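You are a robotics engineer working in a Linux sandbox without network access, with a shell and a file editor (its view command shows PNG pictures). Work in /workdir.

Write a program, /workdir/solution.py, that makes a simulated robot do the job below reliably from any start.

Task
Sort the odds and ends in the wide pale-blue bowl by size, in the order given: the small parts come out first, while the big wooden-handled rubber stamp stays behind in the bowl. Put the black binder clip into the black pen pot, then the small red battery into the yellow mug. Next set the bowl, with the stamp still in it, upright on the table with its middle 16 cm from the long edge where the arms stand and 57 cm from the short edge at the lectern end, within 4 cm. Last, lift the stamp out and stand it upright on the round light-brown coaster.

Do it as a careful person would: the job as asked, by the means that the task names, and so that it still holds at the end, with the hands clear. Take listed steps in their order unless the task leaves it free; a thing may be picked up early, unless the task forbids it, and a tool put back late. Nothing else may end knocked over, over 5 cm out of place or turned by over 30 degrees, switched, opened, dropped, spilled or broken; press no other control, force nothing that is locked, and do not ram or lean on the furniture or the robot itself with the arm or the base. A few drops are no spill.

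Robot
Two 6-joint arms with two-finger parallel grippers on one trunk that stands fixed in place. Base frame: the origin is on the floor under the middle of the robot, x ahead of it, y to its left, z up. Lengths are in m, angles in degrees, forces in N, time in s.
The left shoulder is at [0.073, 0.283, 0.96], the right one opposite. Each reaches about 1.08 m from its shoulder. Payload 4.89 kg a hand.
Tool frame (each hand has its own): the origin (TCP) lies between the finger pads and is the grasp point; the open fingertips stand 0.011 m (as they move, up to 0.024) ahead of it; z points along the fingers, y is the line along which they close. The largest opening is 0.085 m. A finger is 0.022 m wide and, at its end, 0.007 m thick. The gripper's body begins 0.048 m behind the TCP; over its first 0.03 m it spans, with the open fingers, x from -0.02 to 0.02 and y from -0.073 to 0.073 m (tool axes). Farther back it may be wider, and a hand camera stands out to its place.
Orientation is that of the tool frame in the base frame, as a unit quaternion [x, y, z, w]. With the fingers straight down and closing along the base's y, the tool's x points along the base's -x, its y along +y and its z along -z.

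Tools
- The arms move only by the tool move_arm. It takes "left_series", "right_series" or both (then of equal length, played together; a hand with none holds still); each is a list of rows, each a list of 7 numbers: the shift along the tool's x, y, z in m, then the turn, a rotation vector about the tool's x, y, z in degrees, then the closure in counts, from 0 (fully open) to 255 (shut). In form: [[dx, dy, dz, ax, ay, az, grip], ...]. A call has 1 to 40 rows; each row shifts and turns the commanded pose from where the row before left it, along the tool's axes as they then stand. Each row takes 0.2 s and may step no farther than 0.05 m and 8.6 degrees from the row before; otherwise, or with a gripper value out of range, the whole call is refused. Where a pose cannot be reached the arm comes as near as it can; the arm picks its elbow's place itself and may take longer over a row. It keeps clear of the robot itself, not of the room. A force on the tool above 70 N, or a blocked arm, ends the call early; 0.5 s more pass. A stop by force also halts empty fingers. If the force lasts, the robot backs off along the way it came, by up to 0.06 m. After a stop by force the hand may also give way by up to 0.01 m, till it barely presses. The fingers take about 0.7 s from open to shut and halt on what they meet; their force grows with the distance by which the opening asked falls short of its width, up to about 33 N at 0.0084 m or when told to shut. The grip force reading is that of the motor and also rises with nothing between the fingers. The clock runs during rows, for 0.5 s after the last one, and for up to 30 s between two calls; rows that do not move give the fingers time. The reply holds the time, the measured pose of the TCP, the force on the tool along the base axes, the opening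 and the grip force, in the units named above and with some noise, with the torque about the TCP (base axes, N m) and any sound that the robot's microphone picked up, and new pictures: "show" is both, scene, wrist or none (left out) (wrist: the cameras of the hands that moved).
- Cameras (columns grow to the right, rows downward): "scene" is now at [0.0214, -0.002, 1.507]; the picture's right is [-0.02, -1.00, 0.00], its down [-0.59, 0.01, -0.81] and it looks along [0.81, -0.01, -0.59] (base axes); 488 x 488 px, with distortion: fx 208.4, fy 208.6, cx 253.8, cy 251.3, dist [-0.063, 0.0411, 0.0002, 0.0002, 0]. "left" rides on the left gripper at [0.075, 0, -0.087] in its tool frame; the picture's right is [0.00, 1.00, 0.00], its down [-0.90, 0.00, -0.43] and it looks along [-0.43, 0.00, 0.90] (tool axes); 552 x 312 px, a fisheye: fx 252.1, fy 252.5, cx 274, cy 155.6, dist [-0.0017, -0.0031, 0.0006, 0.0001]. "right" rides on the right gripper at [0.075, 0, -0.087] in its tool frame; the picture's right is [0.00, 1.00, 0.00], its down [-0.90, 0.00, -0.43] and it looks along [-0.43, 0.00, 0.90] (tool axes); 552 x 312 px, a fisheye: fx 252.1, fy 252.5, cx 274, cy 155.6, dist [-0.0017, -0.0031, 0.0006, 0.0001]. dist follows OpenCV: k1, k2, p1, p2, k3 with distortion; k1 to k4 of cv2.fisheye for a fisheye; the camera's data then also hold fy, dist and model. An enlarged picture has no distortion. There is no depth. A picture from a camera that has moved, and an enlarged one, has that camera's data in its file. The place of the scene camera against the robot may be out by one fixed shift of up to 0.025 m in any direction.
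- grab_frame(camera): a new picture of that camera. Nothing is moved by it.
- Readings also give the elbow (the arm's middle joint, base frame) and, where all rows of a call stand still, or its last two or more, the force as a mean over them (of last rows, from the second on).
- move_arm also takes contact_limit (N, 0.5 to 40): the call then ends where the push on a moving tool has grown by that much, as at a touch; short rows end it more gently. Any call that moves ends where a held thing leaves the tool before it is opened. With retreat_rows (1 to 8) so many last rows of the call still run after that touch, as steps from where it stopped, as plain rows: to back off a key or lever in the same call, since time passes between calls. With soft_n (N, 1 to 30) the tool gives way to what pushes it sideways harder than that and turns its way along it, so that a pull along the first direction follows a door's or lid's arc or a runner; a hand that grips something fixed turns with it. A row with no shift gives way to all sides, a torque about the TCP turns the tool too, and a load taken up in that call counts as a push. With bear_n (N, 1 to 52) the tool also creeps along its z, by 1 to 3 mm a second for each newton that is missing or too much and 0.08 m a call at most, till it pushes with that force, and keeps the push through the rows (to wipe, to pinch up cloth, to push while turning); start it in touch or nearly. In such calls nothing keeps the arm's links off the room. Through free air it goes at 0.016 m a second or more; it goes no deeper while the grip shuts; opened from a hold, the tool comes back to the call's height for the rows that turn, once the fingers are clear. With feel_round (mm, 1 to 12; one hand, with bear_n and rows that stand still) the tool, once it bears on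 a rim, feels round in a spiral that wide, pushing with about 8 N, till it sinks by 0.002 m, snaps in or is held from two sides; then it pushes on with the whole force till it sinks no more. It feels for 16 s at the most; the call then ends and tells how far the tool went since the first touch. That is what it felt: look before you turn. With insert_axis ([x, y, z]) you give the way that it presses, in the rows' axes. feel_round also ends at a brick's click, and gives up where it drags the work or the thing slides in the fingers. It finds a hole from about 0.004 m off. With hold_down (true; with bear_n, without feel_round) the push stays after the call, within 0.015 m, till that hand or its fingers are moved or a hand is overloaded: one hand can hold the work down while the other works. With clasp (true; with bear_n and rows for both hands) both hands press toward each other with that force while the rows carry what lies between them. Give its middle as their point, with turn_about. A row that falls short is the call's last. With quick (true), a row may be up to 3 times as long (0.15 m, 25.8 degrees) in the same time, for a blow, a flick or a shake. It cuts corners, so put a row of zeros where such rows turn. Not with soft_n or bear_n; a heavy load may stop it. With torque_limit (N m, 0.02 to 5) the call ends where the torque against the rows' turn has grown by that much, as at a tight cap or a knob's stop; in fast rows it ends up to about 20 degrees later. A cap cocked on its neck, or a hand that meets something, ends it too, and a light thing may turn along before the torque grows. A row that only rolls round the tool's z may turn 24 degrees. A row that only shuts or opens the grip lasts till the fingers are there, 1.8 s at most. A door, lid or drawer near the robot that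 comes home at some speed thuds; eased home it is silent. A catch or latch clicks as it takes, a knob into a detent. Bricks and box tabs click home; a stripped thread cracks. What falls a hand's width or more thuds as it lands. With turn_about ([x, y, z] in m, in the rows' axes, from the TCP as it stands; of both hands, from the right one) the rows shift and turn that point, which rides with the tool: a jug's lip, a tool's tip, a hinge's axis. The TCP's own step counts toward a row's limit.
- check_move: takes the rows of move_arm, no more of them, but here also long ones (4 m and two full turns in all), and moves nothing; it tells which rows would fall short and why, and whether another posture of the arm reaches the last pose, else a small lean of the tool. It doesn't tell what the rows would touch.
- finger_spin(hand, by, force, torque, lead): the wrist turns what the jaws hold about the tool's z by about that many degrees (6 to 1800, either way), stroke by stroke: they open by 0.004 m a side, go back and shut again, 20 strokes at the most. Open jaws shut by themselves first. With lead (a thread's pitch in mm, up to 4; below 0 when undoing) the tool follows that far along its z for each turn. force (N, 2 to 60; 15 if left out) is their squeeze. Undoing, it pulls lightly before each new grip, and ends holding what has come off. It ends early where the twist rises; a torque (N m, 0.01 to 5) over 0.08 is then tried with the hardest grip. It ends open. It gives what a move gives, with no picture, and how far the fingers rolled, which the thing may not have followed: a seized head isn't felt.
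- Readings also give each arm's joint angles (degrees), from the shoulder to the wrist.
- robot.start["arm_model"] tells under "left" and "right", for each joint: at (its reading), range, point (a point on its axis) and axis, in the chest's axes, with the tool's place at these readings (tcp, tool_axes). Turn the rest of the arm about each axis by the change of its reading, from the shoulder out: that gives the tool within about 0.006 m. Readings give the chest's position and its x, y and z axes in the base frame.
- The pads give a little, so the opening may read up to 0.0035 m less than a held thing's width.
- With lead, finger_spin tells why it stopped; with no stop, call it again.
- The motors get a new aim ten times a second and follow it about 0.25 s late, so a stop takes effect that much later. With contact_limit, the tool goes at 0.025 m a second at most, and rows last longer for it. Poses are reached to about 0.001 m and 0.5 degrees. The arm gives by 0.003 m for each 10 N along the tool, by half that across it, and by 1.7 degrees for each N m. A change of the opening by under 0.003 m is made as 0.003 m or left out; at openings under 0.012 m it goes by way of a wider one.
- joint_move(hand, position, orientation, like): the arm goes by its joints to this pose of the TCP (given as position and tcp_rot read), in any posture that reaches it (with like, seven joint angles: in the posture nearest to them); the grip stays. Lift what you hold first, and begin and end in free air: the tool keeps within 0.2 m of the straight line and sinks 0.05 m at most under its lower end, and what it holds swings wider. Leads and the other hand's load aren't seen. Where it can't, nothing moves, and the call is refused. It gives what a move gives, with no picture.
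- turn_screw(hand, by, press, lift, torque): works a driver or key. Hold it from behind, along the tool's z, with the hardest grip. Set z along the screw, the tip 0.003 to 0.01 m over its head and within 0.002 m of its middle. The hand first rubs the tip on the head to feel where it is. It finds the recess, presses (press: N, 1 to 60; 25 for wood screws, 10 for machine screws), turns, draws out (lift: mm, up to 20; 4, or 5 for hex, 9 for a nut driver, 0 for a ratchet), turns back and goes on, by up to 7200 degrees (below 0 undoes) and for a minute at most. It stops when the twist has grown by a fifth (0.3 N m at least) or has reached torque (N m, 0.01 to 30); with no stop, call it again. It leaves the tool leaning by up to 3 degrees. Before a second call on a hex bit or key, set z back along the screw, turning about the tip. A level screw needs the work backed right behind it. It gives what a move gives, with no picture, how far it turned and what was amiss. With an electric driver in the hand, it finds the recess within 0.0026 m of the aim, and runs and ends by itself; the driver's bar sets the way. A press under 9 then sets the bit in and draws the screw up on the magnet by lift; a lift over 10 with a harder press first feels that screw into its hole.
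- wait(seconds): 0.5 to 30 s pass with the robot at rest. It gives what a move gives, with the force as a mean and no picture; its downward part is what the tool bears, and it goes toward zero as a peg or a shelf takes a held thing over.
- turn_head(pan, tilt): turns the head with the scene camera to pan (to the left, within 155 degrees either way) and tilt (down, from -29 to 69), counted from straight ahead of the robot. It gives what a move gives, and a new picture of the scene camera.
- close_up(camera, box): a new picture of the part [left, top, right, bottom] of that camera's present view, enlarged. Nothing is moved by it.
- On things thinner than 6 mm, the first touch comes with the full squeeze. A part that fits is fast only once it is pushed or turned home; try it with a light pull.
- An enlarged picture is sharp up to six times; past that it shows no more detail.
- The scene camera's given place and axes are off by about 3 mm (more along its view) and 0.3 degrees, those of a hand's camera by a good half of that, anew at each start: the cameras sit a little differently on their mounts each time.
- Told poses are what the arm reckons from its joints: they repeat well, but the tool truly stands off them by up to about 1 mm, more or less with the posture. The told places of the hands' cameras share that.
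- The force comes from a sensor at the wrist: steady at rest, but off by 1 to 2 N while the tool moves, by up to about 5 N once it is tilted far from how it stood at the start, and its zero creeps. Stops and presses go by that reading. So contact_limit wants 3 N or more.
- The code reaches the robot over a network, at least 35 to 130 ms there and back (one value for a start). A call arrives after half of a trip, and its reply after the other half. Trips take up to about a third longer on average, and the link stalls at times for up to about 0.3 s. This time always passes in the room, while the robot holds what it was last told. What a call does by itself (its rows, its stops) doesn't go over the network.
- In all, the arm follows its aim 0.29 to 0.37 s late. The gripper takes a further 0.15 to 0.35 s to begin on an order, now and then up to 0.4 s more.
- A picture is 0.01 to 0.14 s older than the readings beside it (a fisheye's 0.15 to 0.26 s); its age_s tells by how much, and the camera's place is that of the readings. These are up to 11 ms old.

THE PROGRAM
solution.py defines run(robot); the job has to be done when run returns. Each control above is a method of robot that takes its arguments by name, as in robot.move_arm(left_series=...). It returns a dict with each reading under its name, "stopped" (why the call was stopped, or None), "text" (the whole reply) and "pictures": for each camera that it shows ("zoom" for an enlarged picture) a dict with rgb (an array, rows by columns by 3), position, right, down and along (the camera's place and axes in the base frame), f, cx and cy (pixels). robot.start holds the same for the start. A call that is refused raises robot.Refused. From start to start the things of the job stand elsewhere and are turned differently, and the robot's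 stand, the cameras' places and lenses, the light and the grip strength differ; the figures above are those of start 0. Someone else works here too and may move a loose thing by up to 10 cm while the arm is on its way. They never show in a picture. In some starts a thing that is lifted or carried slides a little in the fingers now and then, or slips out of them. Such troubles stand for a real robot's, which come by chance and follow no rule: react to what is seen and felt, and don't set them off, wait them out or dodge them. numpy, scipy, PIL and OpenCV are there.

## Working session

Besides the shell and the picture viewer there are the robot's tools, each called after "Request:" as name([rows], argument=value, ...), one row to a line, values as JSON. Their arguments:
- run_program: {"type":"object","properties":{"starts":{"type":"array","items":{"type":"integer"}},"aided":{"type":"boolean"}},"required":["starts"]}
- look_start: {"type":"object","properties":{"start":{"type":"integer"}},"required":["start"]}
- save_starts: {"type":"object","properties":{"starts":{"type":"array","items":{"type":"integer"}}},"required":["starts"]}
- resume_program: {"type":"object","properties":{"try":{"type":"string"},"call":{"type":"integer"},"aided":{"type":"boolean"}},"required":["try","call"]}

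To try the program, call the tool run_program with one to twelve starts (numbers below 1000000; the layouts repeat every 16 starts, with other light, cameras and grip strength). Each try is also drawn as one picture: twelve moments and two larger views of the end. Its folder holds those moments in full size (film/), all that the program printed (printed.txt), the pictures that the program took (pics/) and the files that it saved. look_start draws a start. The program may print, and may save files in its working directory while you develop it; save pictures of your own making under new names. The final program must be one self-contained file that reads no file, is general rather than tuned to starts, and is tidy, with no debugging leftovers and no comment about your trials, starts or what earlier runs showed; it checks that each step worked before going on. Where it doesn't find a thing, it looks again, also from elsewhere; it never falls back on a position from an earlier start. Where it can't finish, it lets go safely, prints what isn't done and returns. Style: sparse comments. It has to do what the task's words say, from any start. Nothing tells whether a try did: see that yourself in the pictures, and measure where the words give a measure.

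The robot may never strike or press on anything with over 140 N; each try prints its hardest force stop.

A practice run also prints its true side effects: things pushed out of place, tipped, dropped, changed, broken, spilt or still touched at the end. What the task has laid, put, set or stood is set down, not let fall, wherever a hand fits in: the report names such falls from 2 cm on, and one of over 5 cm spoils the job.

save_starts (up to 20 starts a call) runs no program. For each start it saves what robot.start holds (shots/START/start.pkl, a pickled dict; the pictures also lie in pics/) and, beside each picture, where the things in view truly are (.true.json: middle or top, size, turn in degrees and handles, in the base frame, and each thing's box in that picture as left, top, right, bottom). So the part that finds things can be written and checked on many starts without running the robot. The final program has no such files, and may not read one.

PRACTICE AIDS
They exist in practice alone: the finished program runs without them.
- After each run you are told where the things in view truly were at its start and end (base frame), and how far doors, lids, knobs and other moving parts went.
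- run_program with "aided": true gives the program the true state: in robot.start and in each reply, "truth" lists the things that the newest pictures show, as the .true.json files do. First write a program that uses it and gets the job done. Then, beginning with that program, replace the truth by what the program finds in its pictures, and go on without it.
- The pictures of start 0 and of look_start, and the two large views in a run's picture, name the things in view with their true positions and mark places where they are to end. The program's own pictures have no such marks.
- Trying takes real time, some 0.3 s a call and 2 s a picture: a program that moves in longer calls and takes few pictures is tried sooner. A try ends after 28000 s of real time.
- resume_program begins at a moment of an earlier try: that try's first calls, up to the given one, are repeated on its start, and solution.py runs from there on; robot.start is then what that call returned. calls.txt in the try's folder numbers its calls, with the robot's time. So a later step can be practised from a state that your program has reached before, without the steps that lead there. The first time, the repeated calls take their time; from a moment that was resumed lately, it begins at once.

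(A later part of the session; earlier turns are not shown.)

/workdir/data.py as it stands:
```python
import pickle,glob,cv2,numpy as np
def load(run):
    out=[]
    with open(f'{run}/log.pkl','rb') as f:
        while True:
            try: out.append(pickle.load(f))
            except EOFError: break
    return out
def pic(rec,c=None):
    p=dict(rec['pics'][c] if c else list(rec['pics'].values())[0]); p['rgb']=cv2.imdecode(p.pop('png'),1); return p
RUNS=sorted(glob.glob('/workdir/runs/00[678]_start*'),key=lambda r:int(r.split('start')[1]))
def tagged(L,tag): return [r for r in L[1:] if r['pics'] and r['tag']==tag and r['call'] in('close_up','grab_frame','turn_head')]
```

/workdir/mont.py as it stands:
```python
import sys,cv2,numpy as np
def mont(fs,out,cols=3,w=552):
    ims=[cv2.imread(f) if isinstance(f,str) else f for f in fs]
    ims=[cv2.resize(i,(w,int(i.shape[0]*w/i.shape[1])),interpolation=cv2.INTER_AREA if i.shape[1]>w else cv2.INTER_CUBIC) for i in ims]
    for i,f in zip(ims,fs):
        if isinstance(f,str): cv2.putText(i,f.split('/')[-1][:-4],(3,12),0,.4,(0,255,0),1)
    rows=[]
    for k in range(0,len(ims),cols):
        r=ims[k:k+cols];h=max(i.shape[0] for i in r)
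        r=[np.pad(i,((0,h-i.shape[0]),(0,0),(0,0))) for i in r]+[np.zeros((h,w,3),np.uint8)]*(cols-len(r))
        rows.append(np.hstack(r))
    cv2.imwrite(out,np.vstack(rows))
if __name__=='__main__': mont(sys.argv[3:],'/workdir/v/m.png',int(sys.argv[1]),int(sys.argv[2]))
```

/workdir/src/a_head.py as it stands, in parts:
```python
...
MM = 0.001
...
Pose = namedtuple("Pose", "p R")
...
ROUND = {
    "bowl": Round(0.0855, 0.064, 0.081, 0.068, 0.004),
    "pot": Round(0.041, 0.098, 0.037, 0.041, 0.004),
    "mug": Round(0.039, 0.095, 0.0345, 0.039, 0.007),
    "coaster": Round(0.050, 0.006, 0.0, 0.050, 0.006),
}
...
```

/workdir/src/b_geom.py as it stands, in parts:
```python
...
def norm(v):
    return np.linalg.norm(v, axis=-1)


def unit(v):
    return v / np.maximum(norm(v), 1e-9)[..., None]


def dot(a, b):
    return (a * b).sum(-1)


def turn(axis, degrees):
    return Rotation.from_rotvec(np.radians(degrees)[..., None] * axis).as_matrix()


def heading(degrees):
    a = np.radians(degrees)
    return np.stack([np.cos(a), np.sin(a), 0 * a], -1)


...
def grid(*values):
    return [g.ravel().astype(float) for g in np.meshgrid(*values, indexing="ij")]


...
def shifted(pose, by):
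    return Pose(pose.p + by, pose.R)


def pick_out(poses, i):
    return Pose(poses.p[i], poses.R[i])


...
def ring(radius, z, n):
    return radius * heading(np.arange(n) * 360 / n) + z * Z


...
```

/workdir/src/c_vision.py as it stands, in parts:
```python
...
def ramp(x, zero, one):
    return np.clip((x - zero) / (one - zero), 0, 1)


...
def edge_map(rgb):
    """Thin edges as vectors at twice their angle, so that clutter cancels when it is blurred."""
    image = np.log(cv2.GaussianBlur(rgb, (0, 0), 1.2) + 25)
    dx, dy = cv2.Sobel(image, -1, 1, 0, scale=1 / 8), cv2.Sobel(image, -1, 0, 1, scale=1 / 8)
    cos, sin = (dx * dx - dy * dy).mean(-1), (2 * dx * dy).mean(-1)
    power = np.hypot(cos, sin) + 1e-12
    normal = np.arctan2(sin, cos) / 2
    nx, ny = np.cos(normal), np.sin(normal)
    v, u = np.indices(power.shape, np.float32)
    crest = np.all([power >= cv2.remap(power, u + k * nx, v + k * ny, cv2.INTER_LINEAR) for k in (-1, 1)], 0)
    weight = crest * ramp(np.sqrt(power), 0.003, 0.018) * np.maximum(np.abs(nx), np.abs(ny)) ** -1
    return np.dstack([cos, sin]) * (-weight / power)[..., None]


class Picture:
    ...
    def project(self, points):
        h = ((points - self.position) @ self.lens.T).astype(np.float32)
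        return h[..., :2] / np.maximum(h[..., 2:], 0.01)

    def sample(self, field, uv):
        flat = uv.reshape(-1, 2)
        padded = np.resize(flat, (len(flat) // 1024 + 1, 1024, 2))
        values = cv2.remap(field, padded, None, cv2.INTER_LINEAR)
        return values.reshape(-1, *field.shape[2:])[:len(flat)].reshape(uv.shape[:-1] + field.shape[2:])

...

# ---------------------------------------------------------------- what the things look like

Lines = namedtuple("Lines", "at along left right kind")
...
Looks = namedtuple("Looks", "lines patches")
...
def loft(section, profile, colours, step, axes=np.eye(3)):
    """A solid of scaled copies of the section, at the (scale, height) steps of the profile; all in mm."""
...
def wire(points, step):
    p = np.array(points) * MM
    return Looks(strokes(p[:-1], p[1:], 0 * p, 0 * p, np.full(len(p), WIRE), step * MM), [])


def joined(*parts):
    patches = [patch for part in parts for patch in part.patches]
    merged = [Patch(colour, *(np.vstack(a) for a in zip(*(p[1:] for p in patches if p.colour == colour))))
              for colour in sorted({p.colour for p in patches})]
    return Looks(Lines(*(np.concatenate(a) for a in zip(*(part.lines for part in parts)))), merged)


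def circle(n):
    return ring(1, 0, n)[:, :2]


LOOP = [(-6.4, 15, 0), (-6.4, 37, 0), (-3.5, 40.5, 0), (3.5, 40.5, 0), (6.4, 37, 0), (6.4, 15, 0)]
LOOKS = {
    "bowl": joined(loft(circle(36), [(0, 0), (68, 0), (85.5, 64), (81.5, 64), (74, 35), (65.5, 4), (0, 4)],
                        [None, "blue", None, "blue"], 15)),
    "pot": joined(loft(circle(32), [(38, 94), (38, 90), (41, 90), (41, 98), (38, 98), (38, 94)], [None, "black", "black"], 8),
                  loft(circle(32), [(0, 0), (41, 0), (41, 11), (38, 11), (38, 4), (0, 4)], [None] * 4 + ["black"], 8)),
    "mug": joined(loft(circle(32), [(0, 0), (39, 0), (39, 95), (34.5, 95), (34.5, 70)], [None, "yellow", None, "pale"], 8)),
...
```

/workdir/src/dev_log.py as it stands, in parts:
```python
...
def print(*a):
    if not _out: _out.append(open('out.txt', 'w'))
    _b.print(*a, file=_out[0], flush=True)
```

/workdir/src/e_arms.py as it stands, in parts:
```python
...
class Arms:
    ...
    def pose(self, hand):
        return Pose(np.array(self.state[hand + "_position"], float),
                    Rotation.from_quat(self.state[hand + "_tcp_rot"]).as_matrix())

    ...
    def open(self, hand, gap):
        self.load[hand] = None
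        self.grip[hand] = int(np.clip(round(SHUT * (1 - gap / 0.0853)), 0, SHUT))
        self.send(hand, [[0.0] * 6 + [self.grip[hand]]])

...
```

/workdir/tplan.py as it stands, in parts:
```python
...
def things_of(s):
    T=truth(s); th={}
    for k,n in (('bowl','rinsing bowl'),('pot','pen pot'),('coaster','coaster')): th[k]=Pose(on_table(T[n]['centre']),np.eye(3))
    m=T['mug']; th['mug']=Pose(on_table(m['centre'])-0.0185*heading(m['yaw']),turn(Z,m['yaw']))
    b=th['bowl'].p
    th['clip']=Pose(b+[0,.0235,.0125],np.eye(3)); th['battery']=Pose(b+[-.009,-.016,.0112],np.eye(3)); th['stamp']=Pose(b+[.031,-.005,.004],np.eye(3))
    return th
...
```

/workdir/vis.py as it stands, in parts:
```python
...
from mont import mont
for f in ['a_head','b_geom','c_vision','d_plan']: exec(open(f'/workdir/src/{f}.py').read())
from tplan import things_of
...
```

View /workdir/v/m.png

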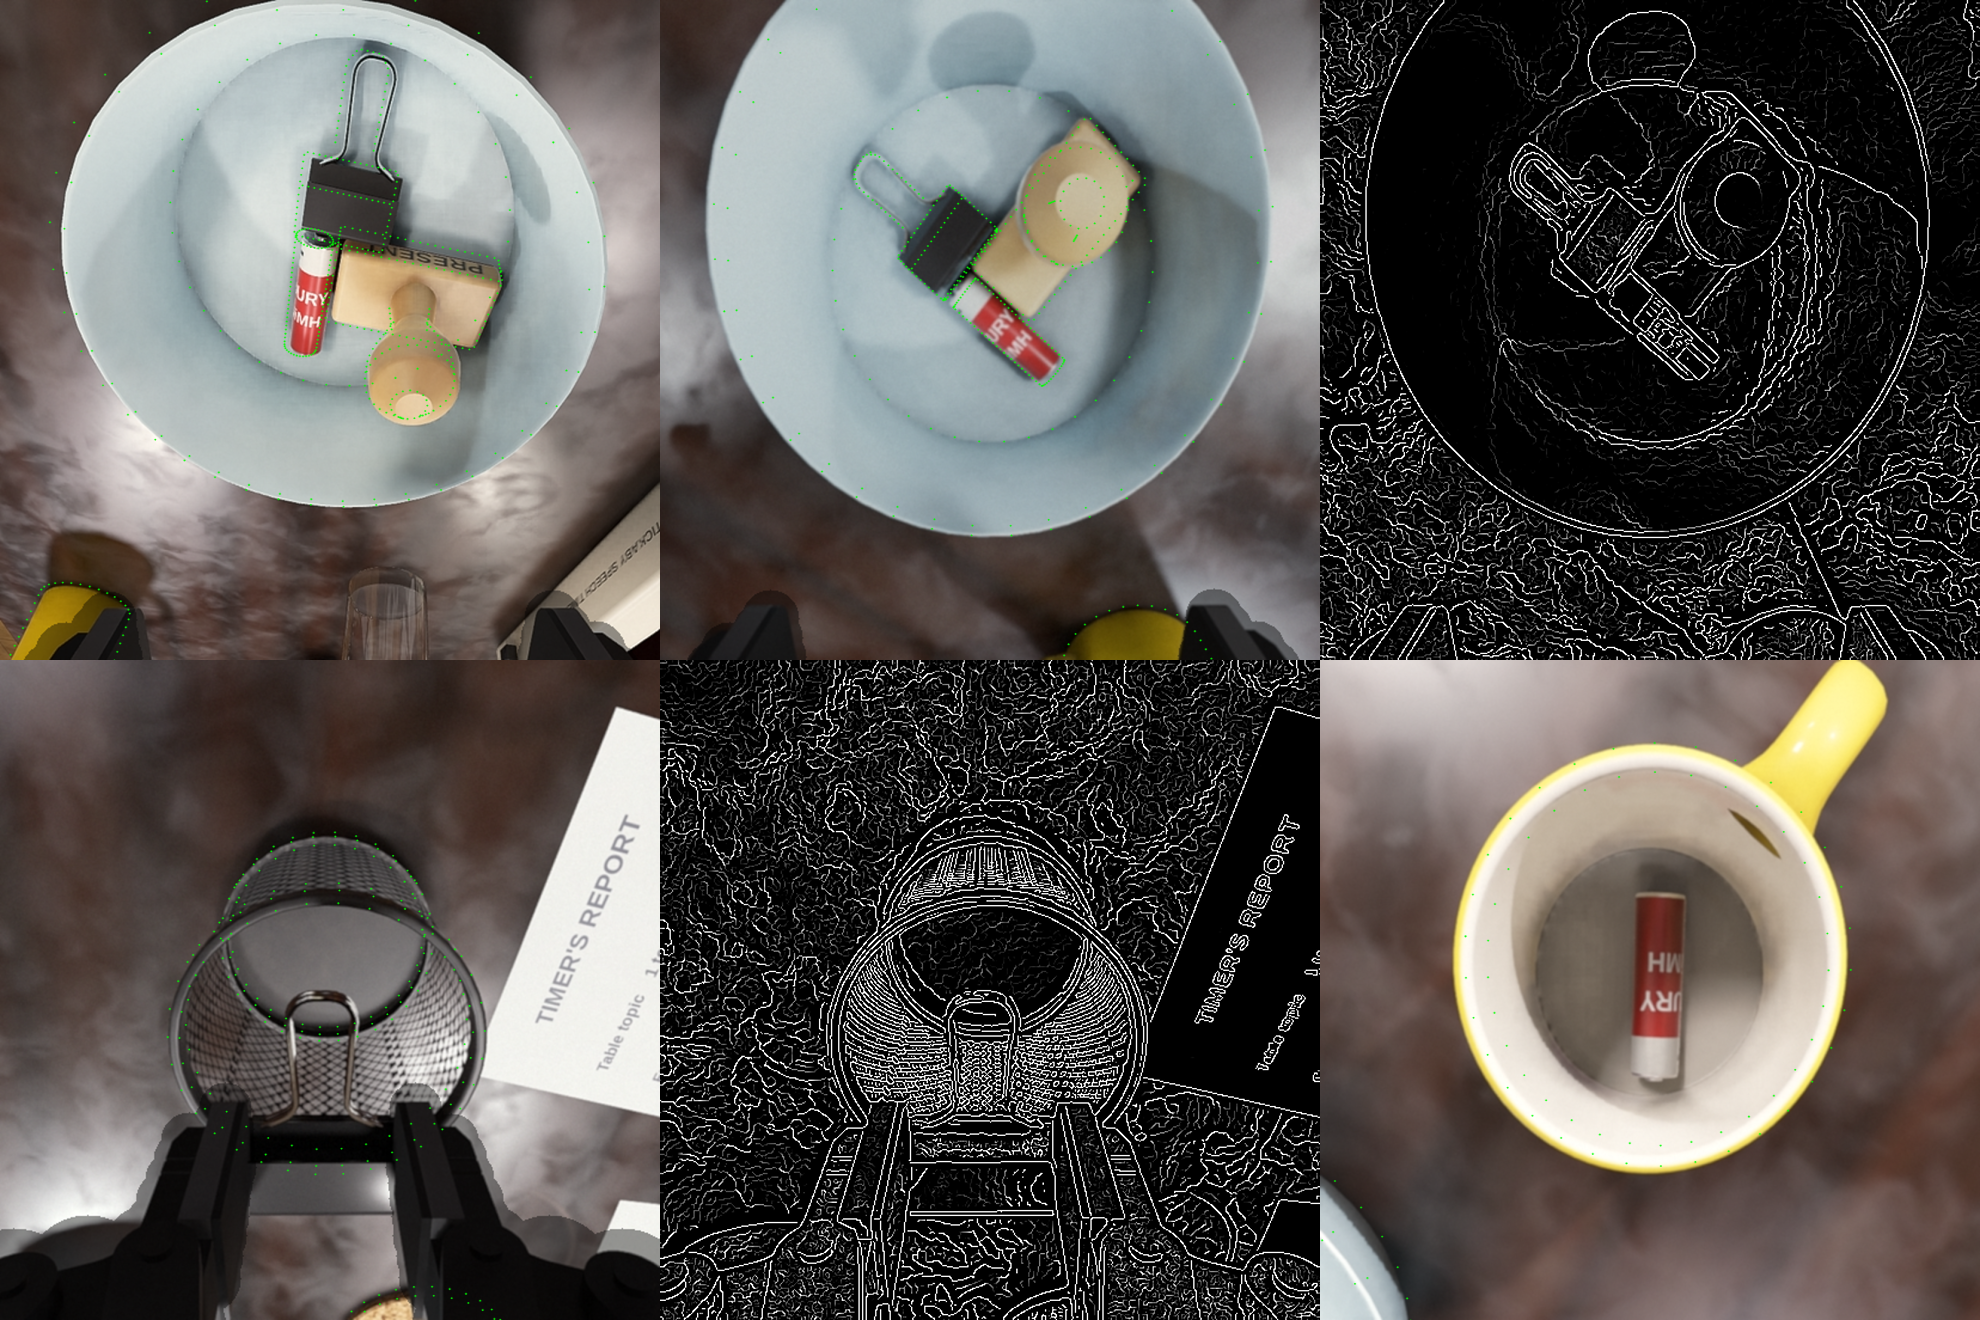

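```bash
cd /workdir && cat > src/c_match.py <<'E'
# ---------------------------------------------------------------- matching

Fit = namedtuple("Fit", "pose outline colour")
SLIDES, RESTS, FLOATS, FREE = np.array([[1, 1, 0, 0, 0, 0], [1, 1, 0, 0, 0, 1], [1, 1, 1, 0, 0, 0], [1] * 6])


def match(looks, pictures, poses, blur, stride=1):
    """How well outline and colours, each from 0 to 1, agree with the pictures at each of these poses."""
    lines = Lines(*(a[::stride] for a in looks.lines))
    sums = np.zeros((1 + len(looks.patches), 3, len(poses.p)))
    for picture in pictures:
        eye = ((picture.position - poses.p)[:, None] @ poses.R)[:, 0]
        lens = (picture.lens @ poses.R).astype(np.float32)
        origin = ((poses.p - picture.position) @ picture.lens.T).astype(np.float32)
        sigma = blur * picture.f / np.median(norm(eye))

        def facing(at, normal):
            return eye @ normal.T > dot(at, normal)

        def imaged(vectors):
            return (lens.reshape(-1, 3) @ vectors.T.astype(np.float32)).reshape(len(lens), 3, -1).swapaxes(0, 1)

        def pixels(at):
            u, v, depth = imaged(at) + origin.T[..., None]
            depth = np.maximum(depth, 0.01)
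            return u / depth, v / depth

        left, right = facing(lines.at, lines.left), facing(lines.at, lines.right)
        shown = np.choose(lines.kind, [left != right, left | right, left & right, True])
        some = shown.any(0)
        u, v = pixels(lines.at[some])
        du, dv, dz = imaged(lines.along[some])
        du, dv = du - u * dz, dv - v * dz
        length = np.hypot(du, dv) + 1e-3
        cos, sin, free = picture.sample("edges", sigma, u, v)
        weight = shown[:, some] * length / picture.f
        agree = (cos * (du * du - dv * dv) + sin * 2 * du * dv) / length ** 2
        sums[0] += (weight * agree * free).sum(1), (weight * free).sum(1), weight.sum(1)
        for total, patch in zip(sums[1:], looks.patches):
            at, normal = patch.at[::stride], patch.normal[::stride]
            weight = np.maximum(eye @ normal.T - dot(at, normal), 0) / norm(eye)[:, None]
            value, free = picture.sample(patch.colour, sigma / 2, *pixels(at))
            total += (weight * value).sum(1), (weight * free).sum(1), weight.sum(1)
    outline = sums[0, 0] / np.maximum(sums[0, 1], 0.5 * sums[0, 2] + 1e-6)
    value, free, whole = sums[1:].sum(0)
    return outline, value / np.maximum(free, 0.5 * whole + 1e-6)


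def merit(outline, colour):
    return outline + colour


def refine(looks, pictures, poses, step, freedom, finest=0.0004):
    """Climbs from each of the poses, in steps that shrink with the blur; returns the best fit."""
    random, at = np.random.default_rng(0), looks.lines.at
    pivot = (at.min(0) + at.max(0)) / 2
    size, tries = norm(at - pivot).mean(), 10 * freedom.sum()
    while True:
        for reach in (0.7, 0.5, 0.35, 0.25)[:2 + freedom.sum() // 3]:
            n = len(poses.p)
            moves = random.normal(size=(n, tries, 6)) * freedom * step * reach * random.uniform(0.2, 1.3, (n, tries, 1))
            moves[:, 0] = 0
            R = Rotation.from_rotvec(moves[..., 3:].reshape(-1, 3) / size).as_matrix().reshape(n, tries, 3, 3) @ poses.R[:, None]
            p = (poses.p + poses.R @ pivot)[:, None] + moves[..., :3] - R @ pivot
            tried = Pose(p.reshape(-1, 3), R.reshape(-1, 3, 3))
            outline, colour = match(looks, pictures, tried, 0.7 * step)
            score = merit(outline, colour)
            best = score.reshape(n, tries).argmax(1) + np.arange(n) * tries
            poses = pick_out(tried, best)
        best = best[np.argsort(-score[best])]
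        if step <= finest:
            return Fit(pick_out(tried, best[0]), outline[best[0]], colour[best[0]])
        poses, step = pick_out(tried, best[:max(2, 2 * n // 3)]), max(step / 2, finest)


def search(looks, pictures, poses, step, freedom, keep=8, finest=0.0004):
    """Refines the likeliest of many poses that lie about a step apart."""
    stride = 1 + 2 * (len(looks.lines.at) // 200)
    score = np.concatenate([merit(*match(looks, pictures, pick_out(poses, slice(i, i + 2000)), 0.7 * step, stride))
                            for i in range(0, len(poses.p), 2000)])
    likely = pick_out(poses, np.argsort(-score)[:60 * keep])
    chosen, left = [], np.ones(len(likely.p), bool)
    while left.any() and len(chosen) < keep:
        i = left.argmax()
        chosen.append(i)
        left &= (norm(likely.p - likely.p[i]) > 2.5 * step) | (np.abs(likely.R - likely.R[i]).max((1, 2)) > 0.45)
    return refine(looks, pictures, pick_out(likely, chosen), step, freedom, finest)


def spread(places, turns):
    return Pose(np.repeat(places, len(turns), 0), np.tile(turns, (len(places), 1, 1)))


def disc(middle, radius, step):
    x, y = grid(*[np.arange(-radius, radius + step / 2, step)] * 2)
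    return middle + np.column_stack([x, y, 0 * x])[np.hypot(x, y) <= radius]


def single(pose):
    return Pose(pose.p[None], pose.R[None])
E
python - <<'E'
import re
s=open('/workdir/src/c_vision.py').read()
a=s.index("    def sample(self, field, uv):"); b=s.index("# ---------------------------------------------------------------- what the things")
s=s[:a]+'''    def sample(self, kind, sigma, u, v):
        """Values of the blurred edges or of a colour at these pixels, and how free the view is there."""
        sigma = 2 ** (round(2 * np.log2(np.clip(sigma, 1, 32))) / 2)
        if (kind, sigma) not in self.blurred:
            if kind == "edges":
                field = cv2.GaussianBlur(self.edges * self.free[..., None], (0, 0), sigma) * np.float32(sigma * 2.5)
                field /= np.maximum(norm(field), 1)[..., None]
            else:
                field = cv2.GaussianBlur(self.colours[kind], (0, 0), sigma) * self.free
            self.blurred[kind, sigma] = np.dstack([field, self.free])
        return np.moveaxis(cv2.remap(self.blurred[kind, sigma], u, v, cv2.INTER_LINEAR), -1, 0)


'''+s[b:]
s=s.replace("weight = crest * ramp(np.sqrt(power), 0.003, 0.018) * np.maximum(np.abs(nx), np.abs(ny)) ** -1","weight = crest * np.tanh(np.maximum(np.sqrt(power) - 0.003, 0) / 0.025) / np.maximum(np.abs(nx), np.abs(ny))")
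open('/workdir/src/c_vision.py','w').write(s)
E
sed -i "s/'c_vision',/'c_vision','c_match',/" vis.py
cat > t3.py <<'E'
from vis import *
def yaw(R): return np.degrees(np.arctan2(R[1,0],R[0,0]))
for s in range(16):
    L=load(RUNS[s]); th=things_of(s); Ps=[picture(L,tagged(L,t)[0]) for t in('A clip','B clip')]
    out=f'{s:2d}'
    t=time.time()
    f=search(LOOKS['bowl'],Ps,spread(disc(th['bowl'].p,.1,.008),np.eye(3)[None]),.008,SLIDES); b=f.pose.p
    out+=f" bowl {(f.pose.p-th['bowl'].p)[:2]*1e3} {f.outline:.2f} {f.colour:.2f} t{time.time()-t:.1f}"
    for n in('clip','battery','stamp'):
        t=time.time()
        f=search(LOOKS[n],Ps,spread(disc(np.r_[b[:2],th[n].p[2]],.065,.005),turn(Z,np.arange(7,360 if n!='stamp' else 180,15.))),.004,RESTS)
        out+=f" | {n} {(f.pose.p-th[n].p)[:2]*1e3} {(yaw(f.pose.R)+90)%180-90:.1f} {f.outline:.2f} {f.colour:.2f} t{time.time()-t:.1f}"
    print(out,flush=True)
E
python t3.py
```

```text
 0 bowl [ 1.6 -0.8] 0.34 0.28 t0.2 | clip [ 1.7 -2.2] -0.7 0.49 0.66 t0.3 | battery [1.7 0.3] -1.0 0.64 0.68 t0.2 | stamp [ 1.1 -1.1] -1.7 0.38 0.99 t0.2
 1 bowl [-1.3 -0.6] 0.22 0.94 t0.2 | clip [-0.6  0.7] 0.1 0.41 0.99 t0.2 | battery [-0.7  0.1] -0.5 0.51 0.66 t0.2 | stamp [-0.7  0.1] 0.1 0.33 0.99 t0.1
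 2 bowl [ 1.5 -0.4] 0.30 0.91 t0.2 | clip [ 2.4 -1.6] -0.4 0.43 0.96 t0.3 | battery [2.4 0.9] -0.9 0.54 0.70 t0.2 | stamp [ 1.9 -1.9] -2.5 0.36 0.99 t0.1
 3 bowl [ 2.  -1.8] 0.24 0.89 t0.2 | clip [ 1.5 -2.3] 1.1 0.40 0.87 t0.2 | battery [ 1.4 -0.1] -0.8 0.55 0.62 t0.2 | stamp [ 1.1 -1.1] -0.4 0.37 0.98 t0.1
 4 bowl [-2.3  1.4] 0.26 1.00 t0.2 | clip [-1.6  1.4] -0.1 0.47 0.99 t0.2 | battery [-1.7  3.5] -0.5 0.57 0.64 t0.1 | stamp [-2.5  1.6] -2.8 0.31 0.93 t0.1
 5 bowl [ 1.  -3.5] 0.20 0.96 t0.2 | clip [-0.7 -0.9] 1.1 0.37 0.89 t0.2 | battery [-0.9  1.3] -0.7 0.51 0.58 t0.2 | stamp [-0.8 -0.3] -0.9 0.27 0.98 t0.1
 6 bowl [-0.7 -2.6] 0.30 0.95 t0.2 | clip [-0.3 -3.8] -0.2 0.43 1.00 t0.2 | battery [-0.5 -1.3] -1.0 0.53 0.66 t0.1 | stamp [-0.8 -2.6] -1.2 0.35 0.99 t0.1
 7 bowl [ 3.5 -1.2] 0.23 0.92 t0.2 | clip [ 0.1 -0.3] 1.0 0.41 0.85 t0.2 | battery [0.  1.7] -0.1 0.61 0.68 t0.1 | stamp [-0.3  0.9] 0.1 0.32 0.98 t0.1
 8 bowl [-0.8  1. ] 0.31 1.00 t0.2 | clip [-0.5 -0.6] -0.2 0.43 0.99 t0.2 | battery [-0.9  1.9] -1.1 0.52 0.63 t0.2 | stamp [-1.2  1.1] -1.0 0.35 0.90 t0.1
 9 bowl [-1.4  2.1] 0.22 1.00 t0.2 | clip [-0.2  0.3] 1.3 0.38 1.00 t0.2 | battery [-0.4  2.7] -0.5 0.57 0.62 t0.2 | stamp [-2.   1.7] -0.6 0.30 0.94 t0.1
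10 bowl [ 0.6 -0.7] 0.23 0.94 t0.2 | clip [ 1.8 -1.7] 0.1 0.46 0.98 t0.2 | battery [1.6 0.1] -0.6 0.53 0.66 t0.1 | stamp [ 1.3 -0.2] -0.2 0.37 0.96 t0.1
11 bowl [-3.5 -0.3] 0.25 1.00 t0.2 | clip [-2.3 -1. ] -0.3 0.43 1.00 t0.2 | battery [-2.8  1.2] -0.8 0.56 0.67 t0.2 | stamp [-2.9  0.2] -1.2 0.34 0.98 t0.1
12 bowl [-1.2 -1.4] 0.25 0.94 t0.2 | clip [-1.3 -1.8] -0.1 0.41 0.97 t0.2 | battery [-1.4  0.4] -1.2 0.49 0.64 t0.2 | stamp [-1.9 -0.5] -0.4 0.33 0.97 t0.1
13 bowl [2. 1.] 0.22 0.99 t0.2 | clip [2.1 1.2] -0.0 0.47 1.00 t0.2 | battery [1.9 3. ] -0.4 0.59 0.69 t0.2 | stamp [1.8 1.8] -0.3 0.34 0.99 t0.1
14 bowl [-1.5  0.3] 0.26 1.00 t0.2 | clip [-1.9  2.9] 0.0 0.39 0.99 t0.2 | battery [-2.   1.9] -0.9 0.47 0.61 t0.2 | stamp [-3.2  2.6] -3.7 0.29 0.96 t0.1
15 bowl [-0.5 -1.6] 0.24 1.00 t0.2 | clip [ 0.8 -1.9] -0.1 0.47 1.00 t0.2 | battery [ 0.7 -0. ] -0.4 0.59 0.67 t0.2 | stamp [ 0.4 -1. ] -0.3 0.34 0.97 t0.1
```

```bash
cd /workdir && cat > tune.py <<'E'
from vis import *
import sys
name=sys.argv[1]
def mk(q):
    if name=='bowl': return joined(loft(circle(36),[(0,0),(q[0],0),(q[1],q[2]),(q[3],q[2]),(q[4],q[5]),(0,q[5])],[None,'blue'],15))
    if name=='pot': return joined(loft(circle(32),[(q[1],q[3]-2),(q[1],q[3]),(q[0],q[3]),(q[0],q[2]),(q[1],q[2]),(q[1],q[3]-2)],[None,'black','black'],8),loft(circle(32),[(0,0),(q[4],0),(q[4],q[6]),(q[5],q[6]),(q[5],q[7]),(0,q[7])],[None]*4+['black'],8))
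    if name=='mug': return joined(loft(circle(32),[(0,0),(q[0],0),(q[1],q[2]),(q[3],q[2]),(q[4],q[5]),(0,q[5])],[None,'yellow'],8))
    if name=='coaster': return joined(loft(circle(32),[(0,0),(q[0],0),(q[0],q[1]),(0,q[1])],[None,None,'wood'],10))
    if name=='stamp': return joined(loft([(q[0],-q[1]),(q[0],q[1]),(-q[0],q[1]),(-q[0],-q[1])],[(0,q[12]),(1,q[12]),(1,q[2]),(0,q[2])],[None,'wood','wood'],3),
        loft(circle(16),[(q[3],q[2]),(q[4],q[5]),(q[6],q[7]),(q[8],q[9]),(q[10],q[11]),(0,q[11])],['wood']*5,4))
    if name=='battery': return joined(loft(circle(16),[(0,q[1]),(q[0],q[1]),(q[0],13),(q[0],q[2]),(0,q[2])],[None,'red','pale'],2,np.array([Z,X,Y])))
    if name=='clip': return joined(loft([(q[0],-q[1]),(q[2],-q[3]),(q[4],0),(q[2],q[3]),(q[0],q[1])],[(0,-q[5]),(1,-q[5]),(1,q[5]),(0,q[5])],['black']*3,2,np.array([Y,Z,X])),
        wire([(-q[6],17,0),(-q[6],36,0),(-3,q[7],0),(3,q[7],0),(q[6],36,0),(q[6],17,0)],2))
q,tags={'bowl':([68,85,64,81.5,65.5,4],['A clip','B clip','hover clip','B battery','hover battery']),
'pot':([41,38,98,90,41,38,11,4],['A pot','hover pot','check pot']),
'mug':([39,39,95,34.5,34.5,7],['A mug','check mug','hover mug']),
'coaster':([50,6],['A coaster']),
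'stamp':([31,15,17,8,6.5,35,14.5,57,15,66,6,77,0],['A clip','B clip','A battery','B battery']),
'battery':([7.15,-25,23],['A clip','B clip','A battery','B battery']),
'clip':([-12,8.5,4,7,11.5,16,6.4,40.5],['A clip','B clip','hover clip'])}[name]
q=np.array(q,float); D=[]
for s in range(16):
    L=load(RUNS[s]); th=things_of(s)
    for t in tags:
        for r in tagged(L,t)[:1]:
            if s==4 and 'battery' in t: continue
            P=picture(L,r); P.colours={k:P.colours[k] for k in {p.colour for p in mk(q).patches}}; P.rgb=None; D.append([P,th[name],np.zeros(3)])
for it in range(5):
    lk=mk(q)
    for d in D:
        d[2]=refine(lk,[d[0]],single(shifted(d[1],d[2])),.002,FLOATS).pose.p-d[1].p
        d[0].blurred={k:v for k,v in d[0].blurred.items() if k[1]<2.1}
    m=np.median([d[2] for d in D],0); print('mean shift',m*1e3,'sd',np.std([d[2] for d in D],0)*1e3)
    for d in D: d[2]=d[2]-m*[0,0,1]
    def f(q): 
        lk=mk(q); return np.mean([match(lk,[d[0]],single(shifted(d[1],d[2])),.0005)[0][0] for d in D])
    best=f(q)
    for step in (1.5,.7,.3):
        for i in range(len(q)):
            for sg in (1,-1):
                while True:
                    r=q.copy(); r[i]+=sg*step; v=f(r)
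                    if v>best: q,best=r,v
                    else: break
    print(name,q,'%.3f'%best,flush=True)
E
(for n in bowl pot mug coaster; do python tune.py $n | tail -2; done) > /tmp/a.txt 2>&1 & (for n in stamp battery clip; do python tune.py $n | tail -2; done) > /tmp/b.txt 2>&1; wait; cat /tmp/a.txt /tmp/b.txt
```

```text
mean shift [ 0.5 -0.7  0.1] sd [1.8 2.9 2.2]
bowl [67.  86.2 63.5 86.  67.4  4. ] 0.534
mean shift [-0.4 -0.4 -0.1] sd [1.3 1.2 2.3]
pot [ 40.3  38.  100.2  98.4  41.3  38.9  10.4  10.1] 0.750
mean shift [ 1.1 -0.7  0.1] sd [1.5 1.8 1.9]
mug [39.4 39.  99.1 35.2 34.5  4.8] 0.645
mean shift [-0.1  0.6  0. ] sd [1.5 1.8 2. ]
coaster [50.   7.5] 0.950
mean shift [ 0.3 -0.3  0.5] sd [1.6 1.8 2.3]
stamp [31.  14.7 19.9  8.8  6.5 31.9 16.  59.3 15.  69.6  6.  77.7  2.7] 0.475
mean shift [ 0.4  0.5 -0.2] sd [1.6 1.8 2.3]
battery [  6.8 -24.3  23.3] 0.600
mean shift [-0.4  0.1 -0.1] sd [1.5 1.8 2.4]
clip [-7.6  8.2 -3.5  4.7 10.3 16.   6.  40.1] 0.597
```

```bash
cd /workdir && cat > rz.py <<'E'
from vis import *
ims=[]
for name,anchor,tags in (('bowl',[(86,63.5)],['A clip','B clip','hover clip','B battery','hover battery']),('pot',[(41,99),(41,10.4)],['A pot','hover pot','check pot']),('mug',[(39,97)],['A mug','check mug','hover mug']),('coaster',[(50,6)],['A coaster'])):
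    def circ(r,z): p=ring(r,z,90); return wire(np.vstack([p,p[:1]]),2*np.pi*r/90)
    lk=joined(*[circ(*a) for a in anchor]); lk=Looks(lk.lines,[Patch('red',np.zeros((1,3)),np.zeros((1,3)))])
    R=ROUND[name]; rs=np.arange(R.foot*1e3-12,R.radius*1e3+6,.25); zs=np.arange(-4,R.height*1e3+10,.5); acc=np.zeros((len(zs),len(rs))); n=0; sh=[]
    for s in range(16):
        L=load(RUNS[s]); th=things_of(s)
        for t in tags:
            for rec in tagged(L,t)[:1]:
                P=picture(L,rec); f=refine(lk,[P],single(th[name]),.004,FLOATS); sh.append(f.pose.p-th[name].p)
                a=np.arange(0,360,6.); pts=(rs[None,:,None,None]*heading(a)+zs[:,None,None,None]*Z)*MM+f.pose.p
                uv=P.project(pts); d=P.project(pts+.001*heading(a+90))-uv; d=unit(d)
                c,sn,fr=P.sample('edges',1,uv[...,0].reshape(len(zs),-1),uv[...,1].reshape(len(zs),-1))
                d=d.reshape(len(zs),-1,2); acc+=((c*(d[...,0]**2-d[...,1]**2)+sn*2*d[...,0]*d[...,1])*fr).reshape(len(zs),len(rs),-1).mean(-1); n+=1
    acc/=n; print(name,np.median(sh,0)*1e3,np.std(sh,0)*1e3)
    mx=(ndimage.maximum_filter(acc,(9,5))==acc)&(acc>.05)
    for i,j in np.argwhere(mx): print('   r %.2f z %.1f  %.2f'%(rs[j],zs[i],acc[i,j]))
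    im=cv2.applyColorMap((np.clip(acc/.5,0,1)**.6*255).astype(np.uint8)[::-1],cv2.COLORMAP_INFERNO); im=cv2.resize(im,None,fx=2,fy=4); ims.append(np.pad(im,((900-len(im),0),(0,10),(0,0))))
cv2.imwrite('v/m.png',np.hstack(ims))
E
python rz.py
```

```text
bowl [ 0.1  0.2 -0.4] [1.6 2.4 2. ]
   r 68.75 z -2.5  0.24
   r 66.75 z 0.5  0.26
   r 67.25 z 4.0  0.27
   r 72.25 z 9.5  0.11
   r 77.00 z 12.0  0.05
   r 69.75 z 16.0  0.12
   r 61.00 z 22.5  0.10
   r 78.00 z 26.0  0.06
   r 77.00 z 27.0  0.06
   r 74.75 z 29.0  0.06
   r 75.50 z 34.0  0.06
   r 73.75 z 36.0  0.05
   r 58.00 z 39.0  0.08
   r 56.00 z 46.5  0.08
   r 82.25 z 48.0  0.06
   r 86.00 z 63.5  0.64
pot [ 0.2 -0.3 -5.8] [1.4 1.5 2.1]
   r 37.00 z -3.5  0.27
   r 40.00 z 2.5  0.53
   r 42.25 z 2.5  0.59
   r 31.00 z 8.5  0.05
   r 38.75 z 10.5  0.57
   r 41.00 z 10.5  0.65
   r 30.00 z 12.0  0.05
   r 35.00 z 12.5  0.29
   r 39.75 z 20.0  0.60
   r 34.00 z 21.0  0.31
   r 46.75 z 22.0  0.05
   r 36.75 z 25.5  0.47
   r 33.00 z 28.0  0.33
   r 38.25 z 30.0  0.51
   r 36.00 z 30.5  0.46
   r 37.75 z 33.5  0.51
   r 43.25 z 33.5  0.08
   r 32.00 z 36.0  0.32
   r 43.75 z 36.0  0.08
   r 35.00 z 38.0  0.46
   r 37.00 z 38.5  0.50
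   r 42.00 z 39.0  0.08
   r 42.50 z 41.5  0.08
   r 36.25 z 43.5  0.50
   r 31.00 z 44.0  0.30
   r 34.00 z 45.5  0.45
   r 35.75 z 47.0  0.49
   r 33.00 z 53.0  0.44
   r 46.00 z 53.0  0.34
   r 29.50 z 56.5  0.28
   r 34.25 z 57.5  0.47
   r 44.75 z 59.0  0.34
   r 46.75 z 59.5  0.42
   r 31.75 z 61.5  0.41
   r 38.00 z 63.5  0.06
   r 43.75 z 64.0  0.33
   r 45.50 z 65.5  0.43
   r 42.75 z 69.0  0.33
   r 44.25 z 71.0  0.43
   r 46.75 z 71.5  0.48
   r 41.75 z 74.0  0.33
   r 43.50 z 75.0  0.44
   r 46.00 z 75.5  0.48
   r 40.50 z 80.0  0.34
   r 45.00 z 80.0  0.49
   r 29.25 z 81.0  0.34
   r 39.75 z 84.0  0.35
   r 30.00 z 86.0  0.35
   r 39.25 z 87.0  0.35
   r 29.00 z 92.5  0.33
   r 38.00 z 93.5  0.34
   r 39.75 z 93.5  0.52
   r 39.00 z 97.0  0.51
   r 41.00 z 99.0  0.61
   r 38.25 z 101.0  0.50
mug [ 1.1 -0.8 -1.2] [1.3 1.5 2.5]
   r 32.50 z -4.0  0.11
   r 37.50 z 3.5  0.18
   r 37.00 z 7.0  0.18
   r 33.00 z 16.5  0.42
   r 29.75 z 17.5  0.08
   r 28.00 z 33.5  0.08
   r 33.00 z 36.5  0.21
   r 43.00 z 37.5  0.06
   r 29.50 z 45.0  0.35
   r 39.50 z 58.5  0.09
   r 29.00 z 66.5  0.14
   r 37.25 z 71.0  0.07
   r 27.75 z 75.0  0.14
   r 39.25 z 75.5  0.31
   r 37.25 z 86.0  0.29
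   r 39.00 z 97.0  0.70
   r 35.00 z 98.5  0.33
   r 37.75 z 103.0  0.63
coaster [0.  0.6 0.4] [1.5 1.8 2.1]
   r 53.25 z -3.5  0.24
   r 54.75 z 4.5  0.06
   r 50.00 z 6.0  0.90
   r 51.75 z 6.0  0.22
   r 50.00 z 15.5  0.23
```

View /workdir/v/m.png

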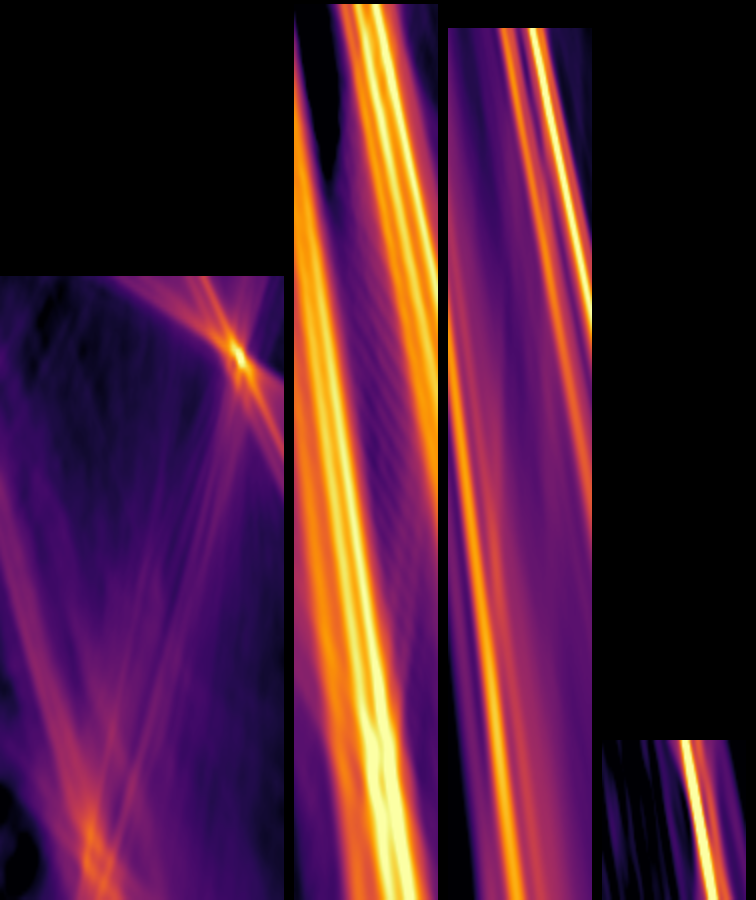

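```bash
cd /workdir && python - <<'E'
s=open('/workdir/src/c_vision.py').read()
a=s.index("LOOP = ")
s=s[:a]+'''LOOP = [(-6, 17, 0), (-6, 36, 0), (-3, 40, 0), (3, 40, 0), (6, 36, 0), (6, 17, 0)]
LOOKS = {
    "bowl": joined(loft(circle(48), [(0, 0), (69, 0), (86, 63.5), (76.5, 33.75), (67, 4), (0, 4)],
                        [None, "blue", "blue"], 11)),
    "pot": joined(loft(circle(32), [(38.5, 94), (38.5, 90), (41, 90), (41, 98), (38.5, 98), (38.5, 94)],
                       [None, None, "black"], 8),
                  loft(circle(32), [(0, 0), (41, 0), (41, 10.5), (38.7, 10.5), (38.7, 4), (0, 4)],
                       [None, "black", None, None, "black"], 8)),
    "mug": joined(loft(circle(32), [(0, 0), (39, 0), (39.2, 95), (35.3, 95), (35.2, 75), (34.5, 6), (0, 6)],
                       [None, "yellow", None, "pale"], 8)),
    "coaster": joined(loft(circle(32), [(0, 0), (50, 0), (50, 6), (0, 6)], [None, None, "wood"], 10)),
    "stamp": joined(loft([(31, -14.8), (31, 14.8), (-31, 14.8), (-31, -14.8)], [(0, 1.5), (1, 1.5), (1, 19), (0, 19)],
                         [None, "wood", "wood"], 3),
                    loft(circle(16), [(8.5, 19), (6.5, 32), (15.3, 59), (14.8, 69), (6, 77.5), (0, 77.5)], ["wood"] * 5, 4)),
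    "battery": joined(loft(circle(16), [(0, -24.5), (6.9, -24.5), (6.9, 13), (6.9, 23.3), (0, 23.3)],
                           [None, "red", "pale"], 2, np.array([Z, X, Y]))),
    "clip": joined(loft([(-12, -8.5), (4, -7), (11.5, 0), (4, 7), (-12, 8.5)], [(0, -16), (1, -16), (1, 16), (0, 16)],
                        ["black"] * 3, 2, np.array([Y, Z, X])), wire(LOOP, 2)),
}
'''
open('/workdir/src/c_vision.py','w').write(s)
E
cat > yz.py <<'E'
from vis import *
ys=np.arange(-18,18,.2); zs=np.arange(-12,12,.2); A={}
ims=[]
for s in range(16):
    L=load(RUNS[s]); th=things_of(s)
    for t in ('A clip','B clip','hover clip'):
        P=picture(L,tagged(L,t)[0]); 
        lk=joined(*[Looks(LOOKS[n].lines._replace(at=LOOKS[n].lines.at+th[n].p-th['bowl'].p),[p._replace(at=p.at+th[n].p-th['bowl'].p) for p in LOOKS[n].patches]) for n in('bowl','stamp','battery')])
        f=refine(lk,[P],single(th['bowl']),.004,FLOATS); d=f.pose.p-th['bowl'].p
        pts=(ys[None,:,None,None]*Y+zs[:,None,None,None]*Z+np.arange(-12,13,2.)[:,None]*X)*MM+th['clip'].p+d
        uv=P.project(pts); e=unit(P.project(pts+.001*X)-uv).reshape(len(zs),-1,2)
        c,sn,fr=P.sample('edges',1,uv[...,0].reshape(len(zs),-1),uv[...,1].reshape(len(zs),-1))
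        A[t]=A.get(t,0)+((c*(e[...,0]**2-e[...,1]**2)+sn*2*e[...,0]*e[...,1])*fr).reshape(len(zs),len(ys),-1).mean(-1)/16
im=np.clip(np.dstack(list(A.values()))[::-1]/.7,0,1)**.7*255
im=cv2.resize(im.astype(np.uint8),None,fx=5,fy=5)
for y in range(-15,16,5): cv2.putText(im,str(y),(int((y+18)*25),590),0,.5,(255,255,255)); im[:,int((y+18)*25)]=128
for z in range(-10,11,5): cv2.putText(im,str(z),(0,int((12-z)*25)),0,.5,(255,255,255)); im[int((12-z)*25)]=128
cv2.imwrite('v/m.png',im)
E
python yz.py
```

```text
(no output)
```

View /workdir/v/m.png

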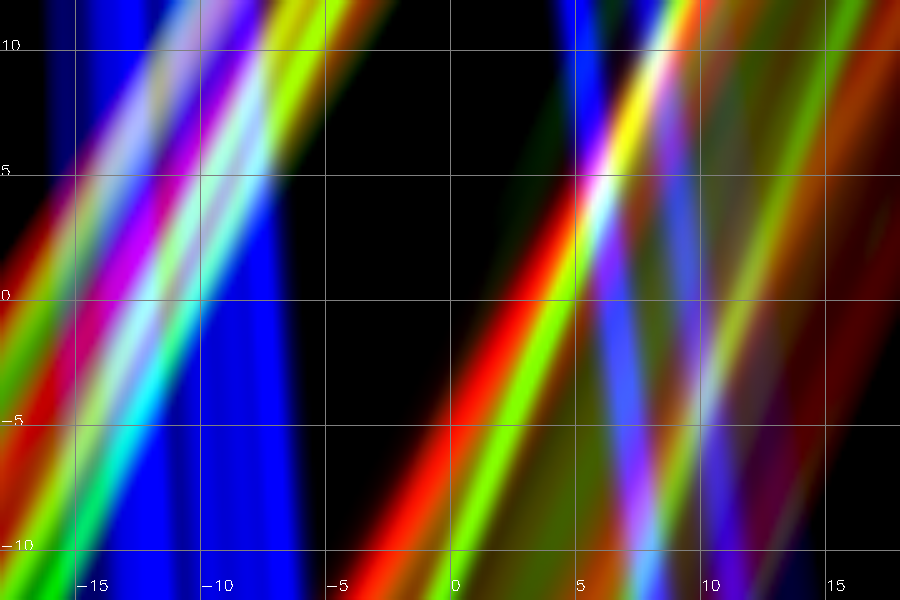

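```bash
cd /workdir && python - <<'E'
s=open('tune.py').read()
a=s.index("    if name=='clip'"); b=s.index("q,tags=")
s=s[:a]+'''    if name=='clip': return joined(loft([(-11.5,-8.3),(4.5,-8.3),(10.3,-3.5),(6,4.5),(-8.3,8.3)],[(0,-q[4]),(1,-q[4]),(1,q[4]),(0,q[4])],['black']*3,2,np.array([Y,Z,X])),
        wire([(-q[0],17,q[2]),(-q[0],36,q[3]),(-3,q[1],q[3]),(3,q[1],q[3]),(q[0],36,q[3]),(q[0],17,q[2])],2))
'''+s[b:]
s=s.replace("[-12,8.5,4,7,11.5,16,6.4,40.5]","[6,40,-2,-3,16]")
open('tune.py','w').write(s)
E
python tune.py clip | tail -4
```

```text
mean shift [-0.3 -1.3 -0.3] sd [1.5 1.8 2. ]
clip [ 6.  41.5 -4.1 -2.6 15.7] 0.619
mean shift [-0.4 -1.3 -0.3] sd [1.5 1.8 2.2]
clip [ 6.  41.5 -4.1 -2.9 15.7] 0.618
```

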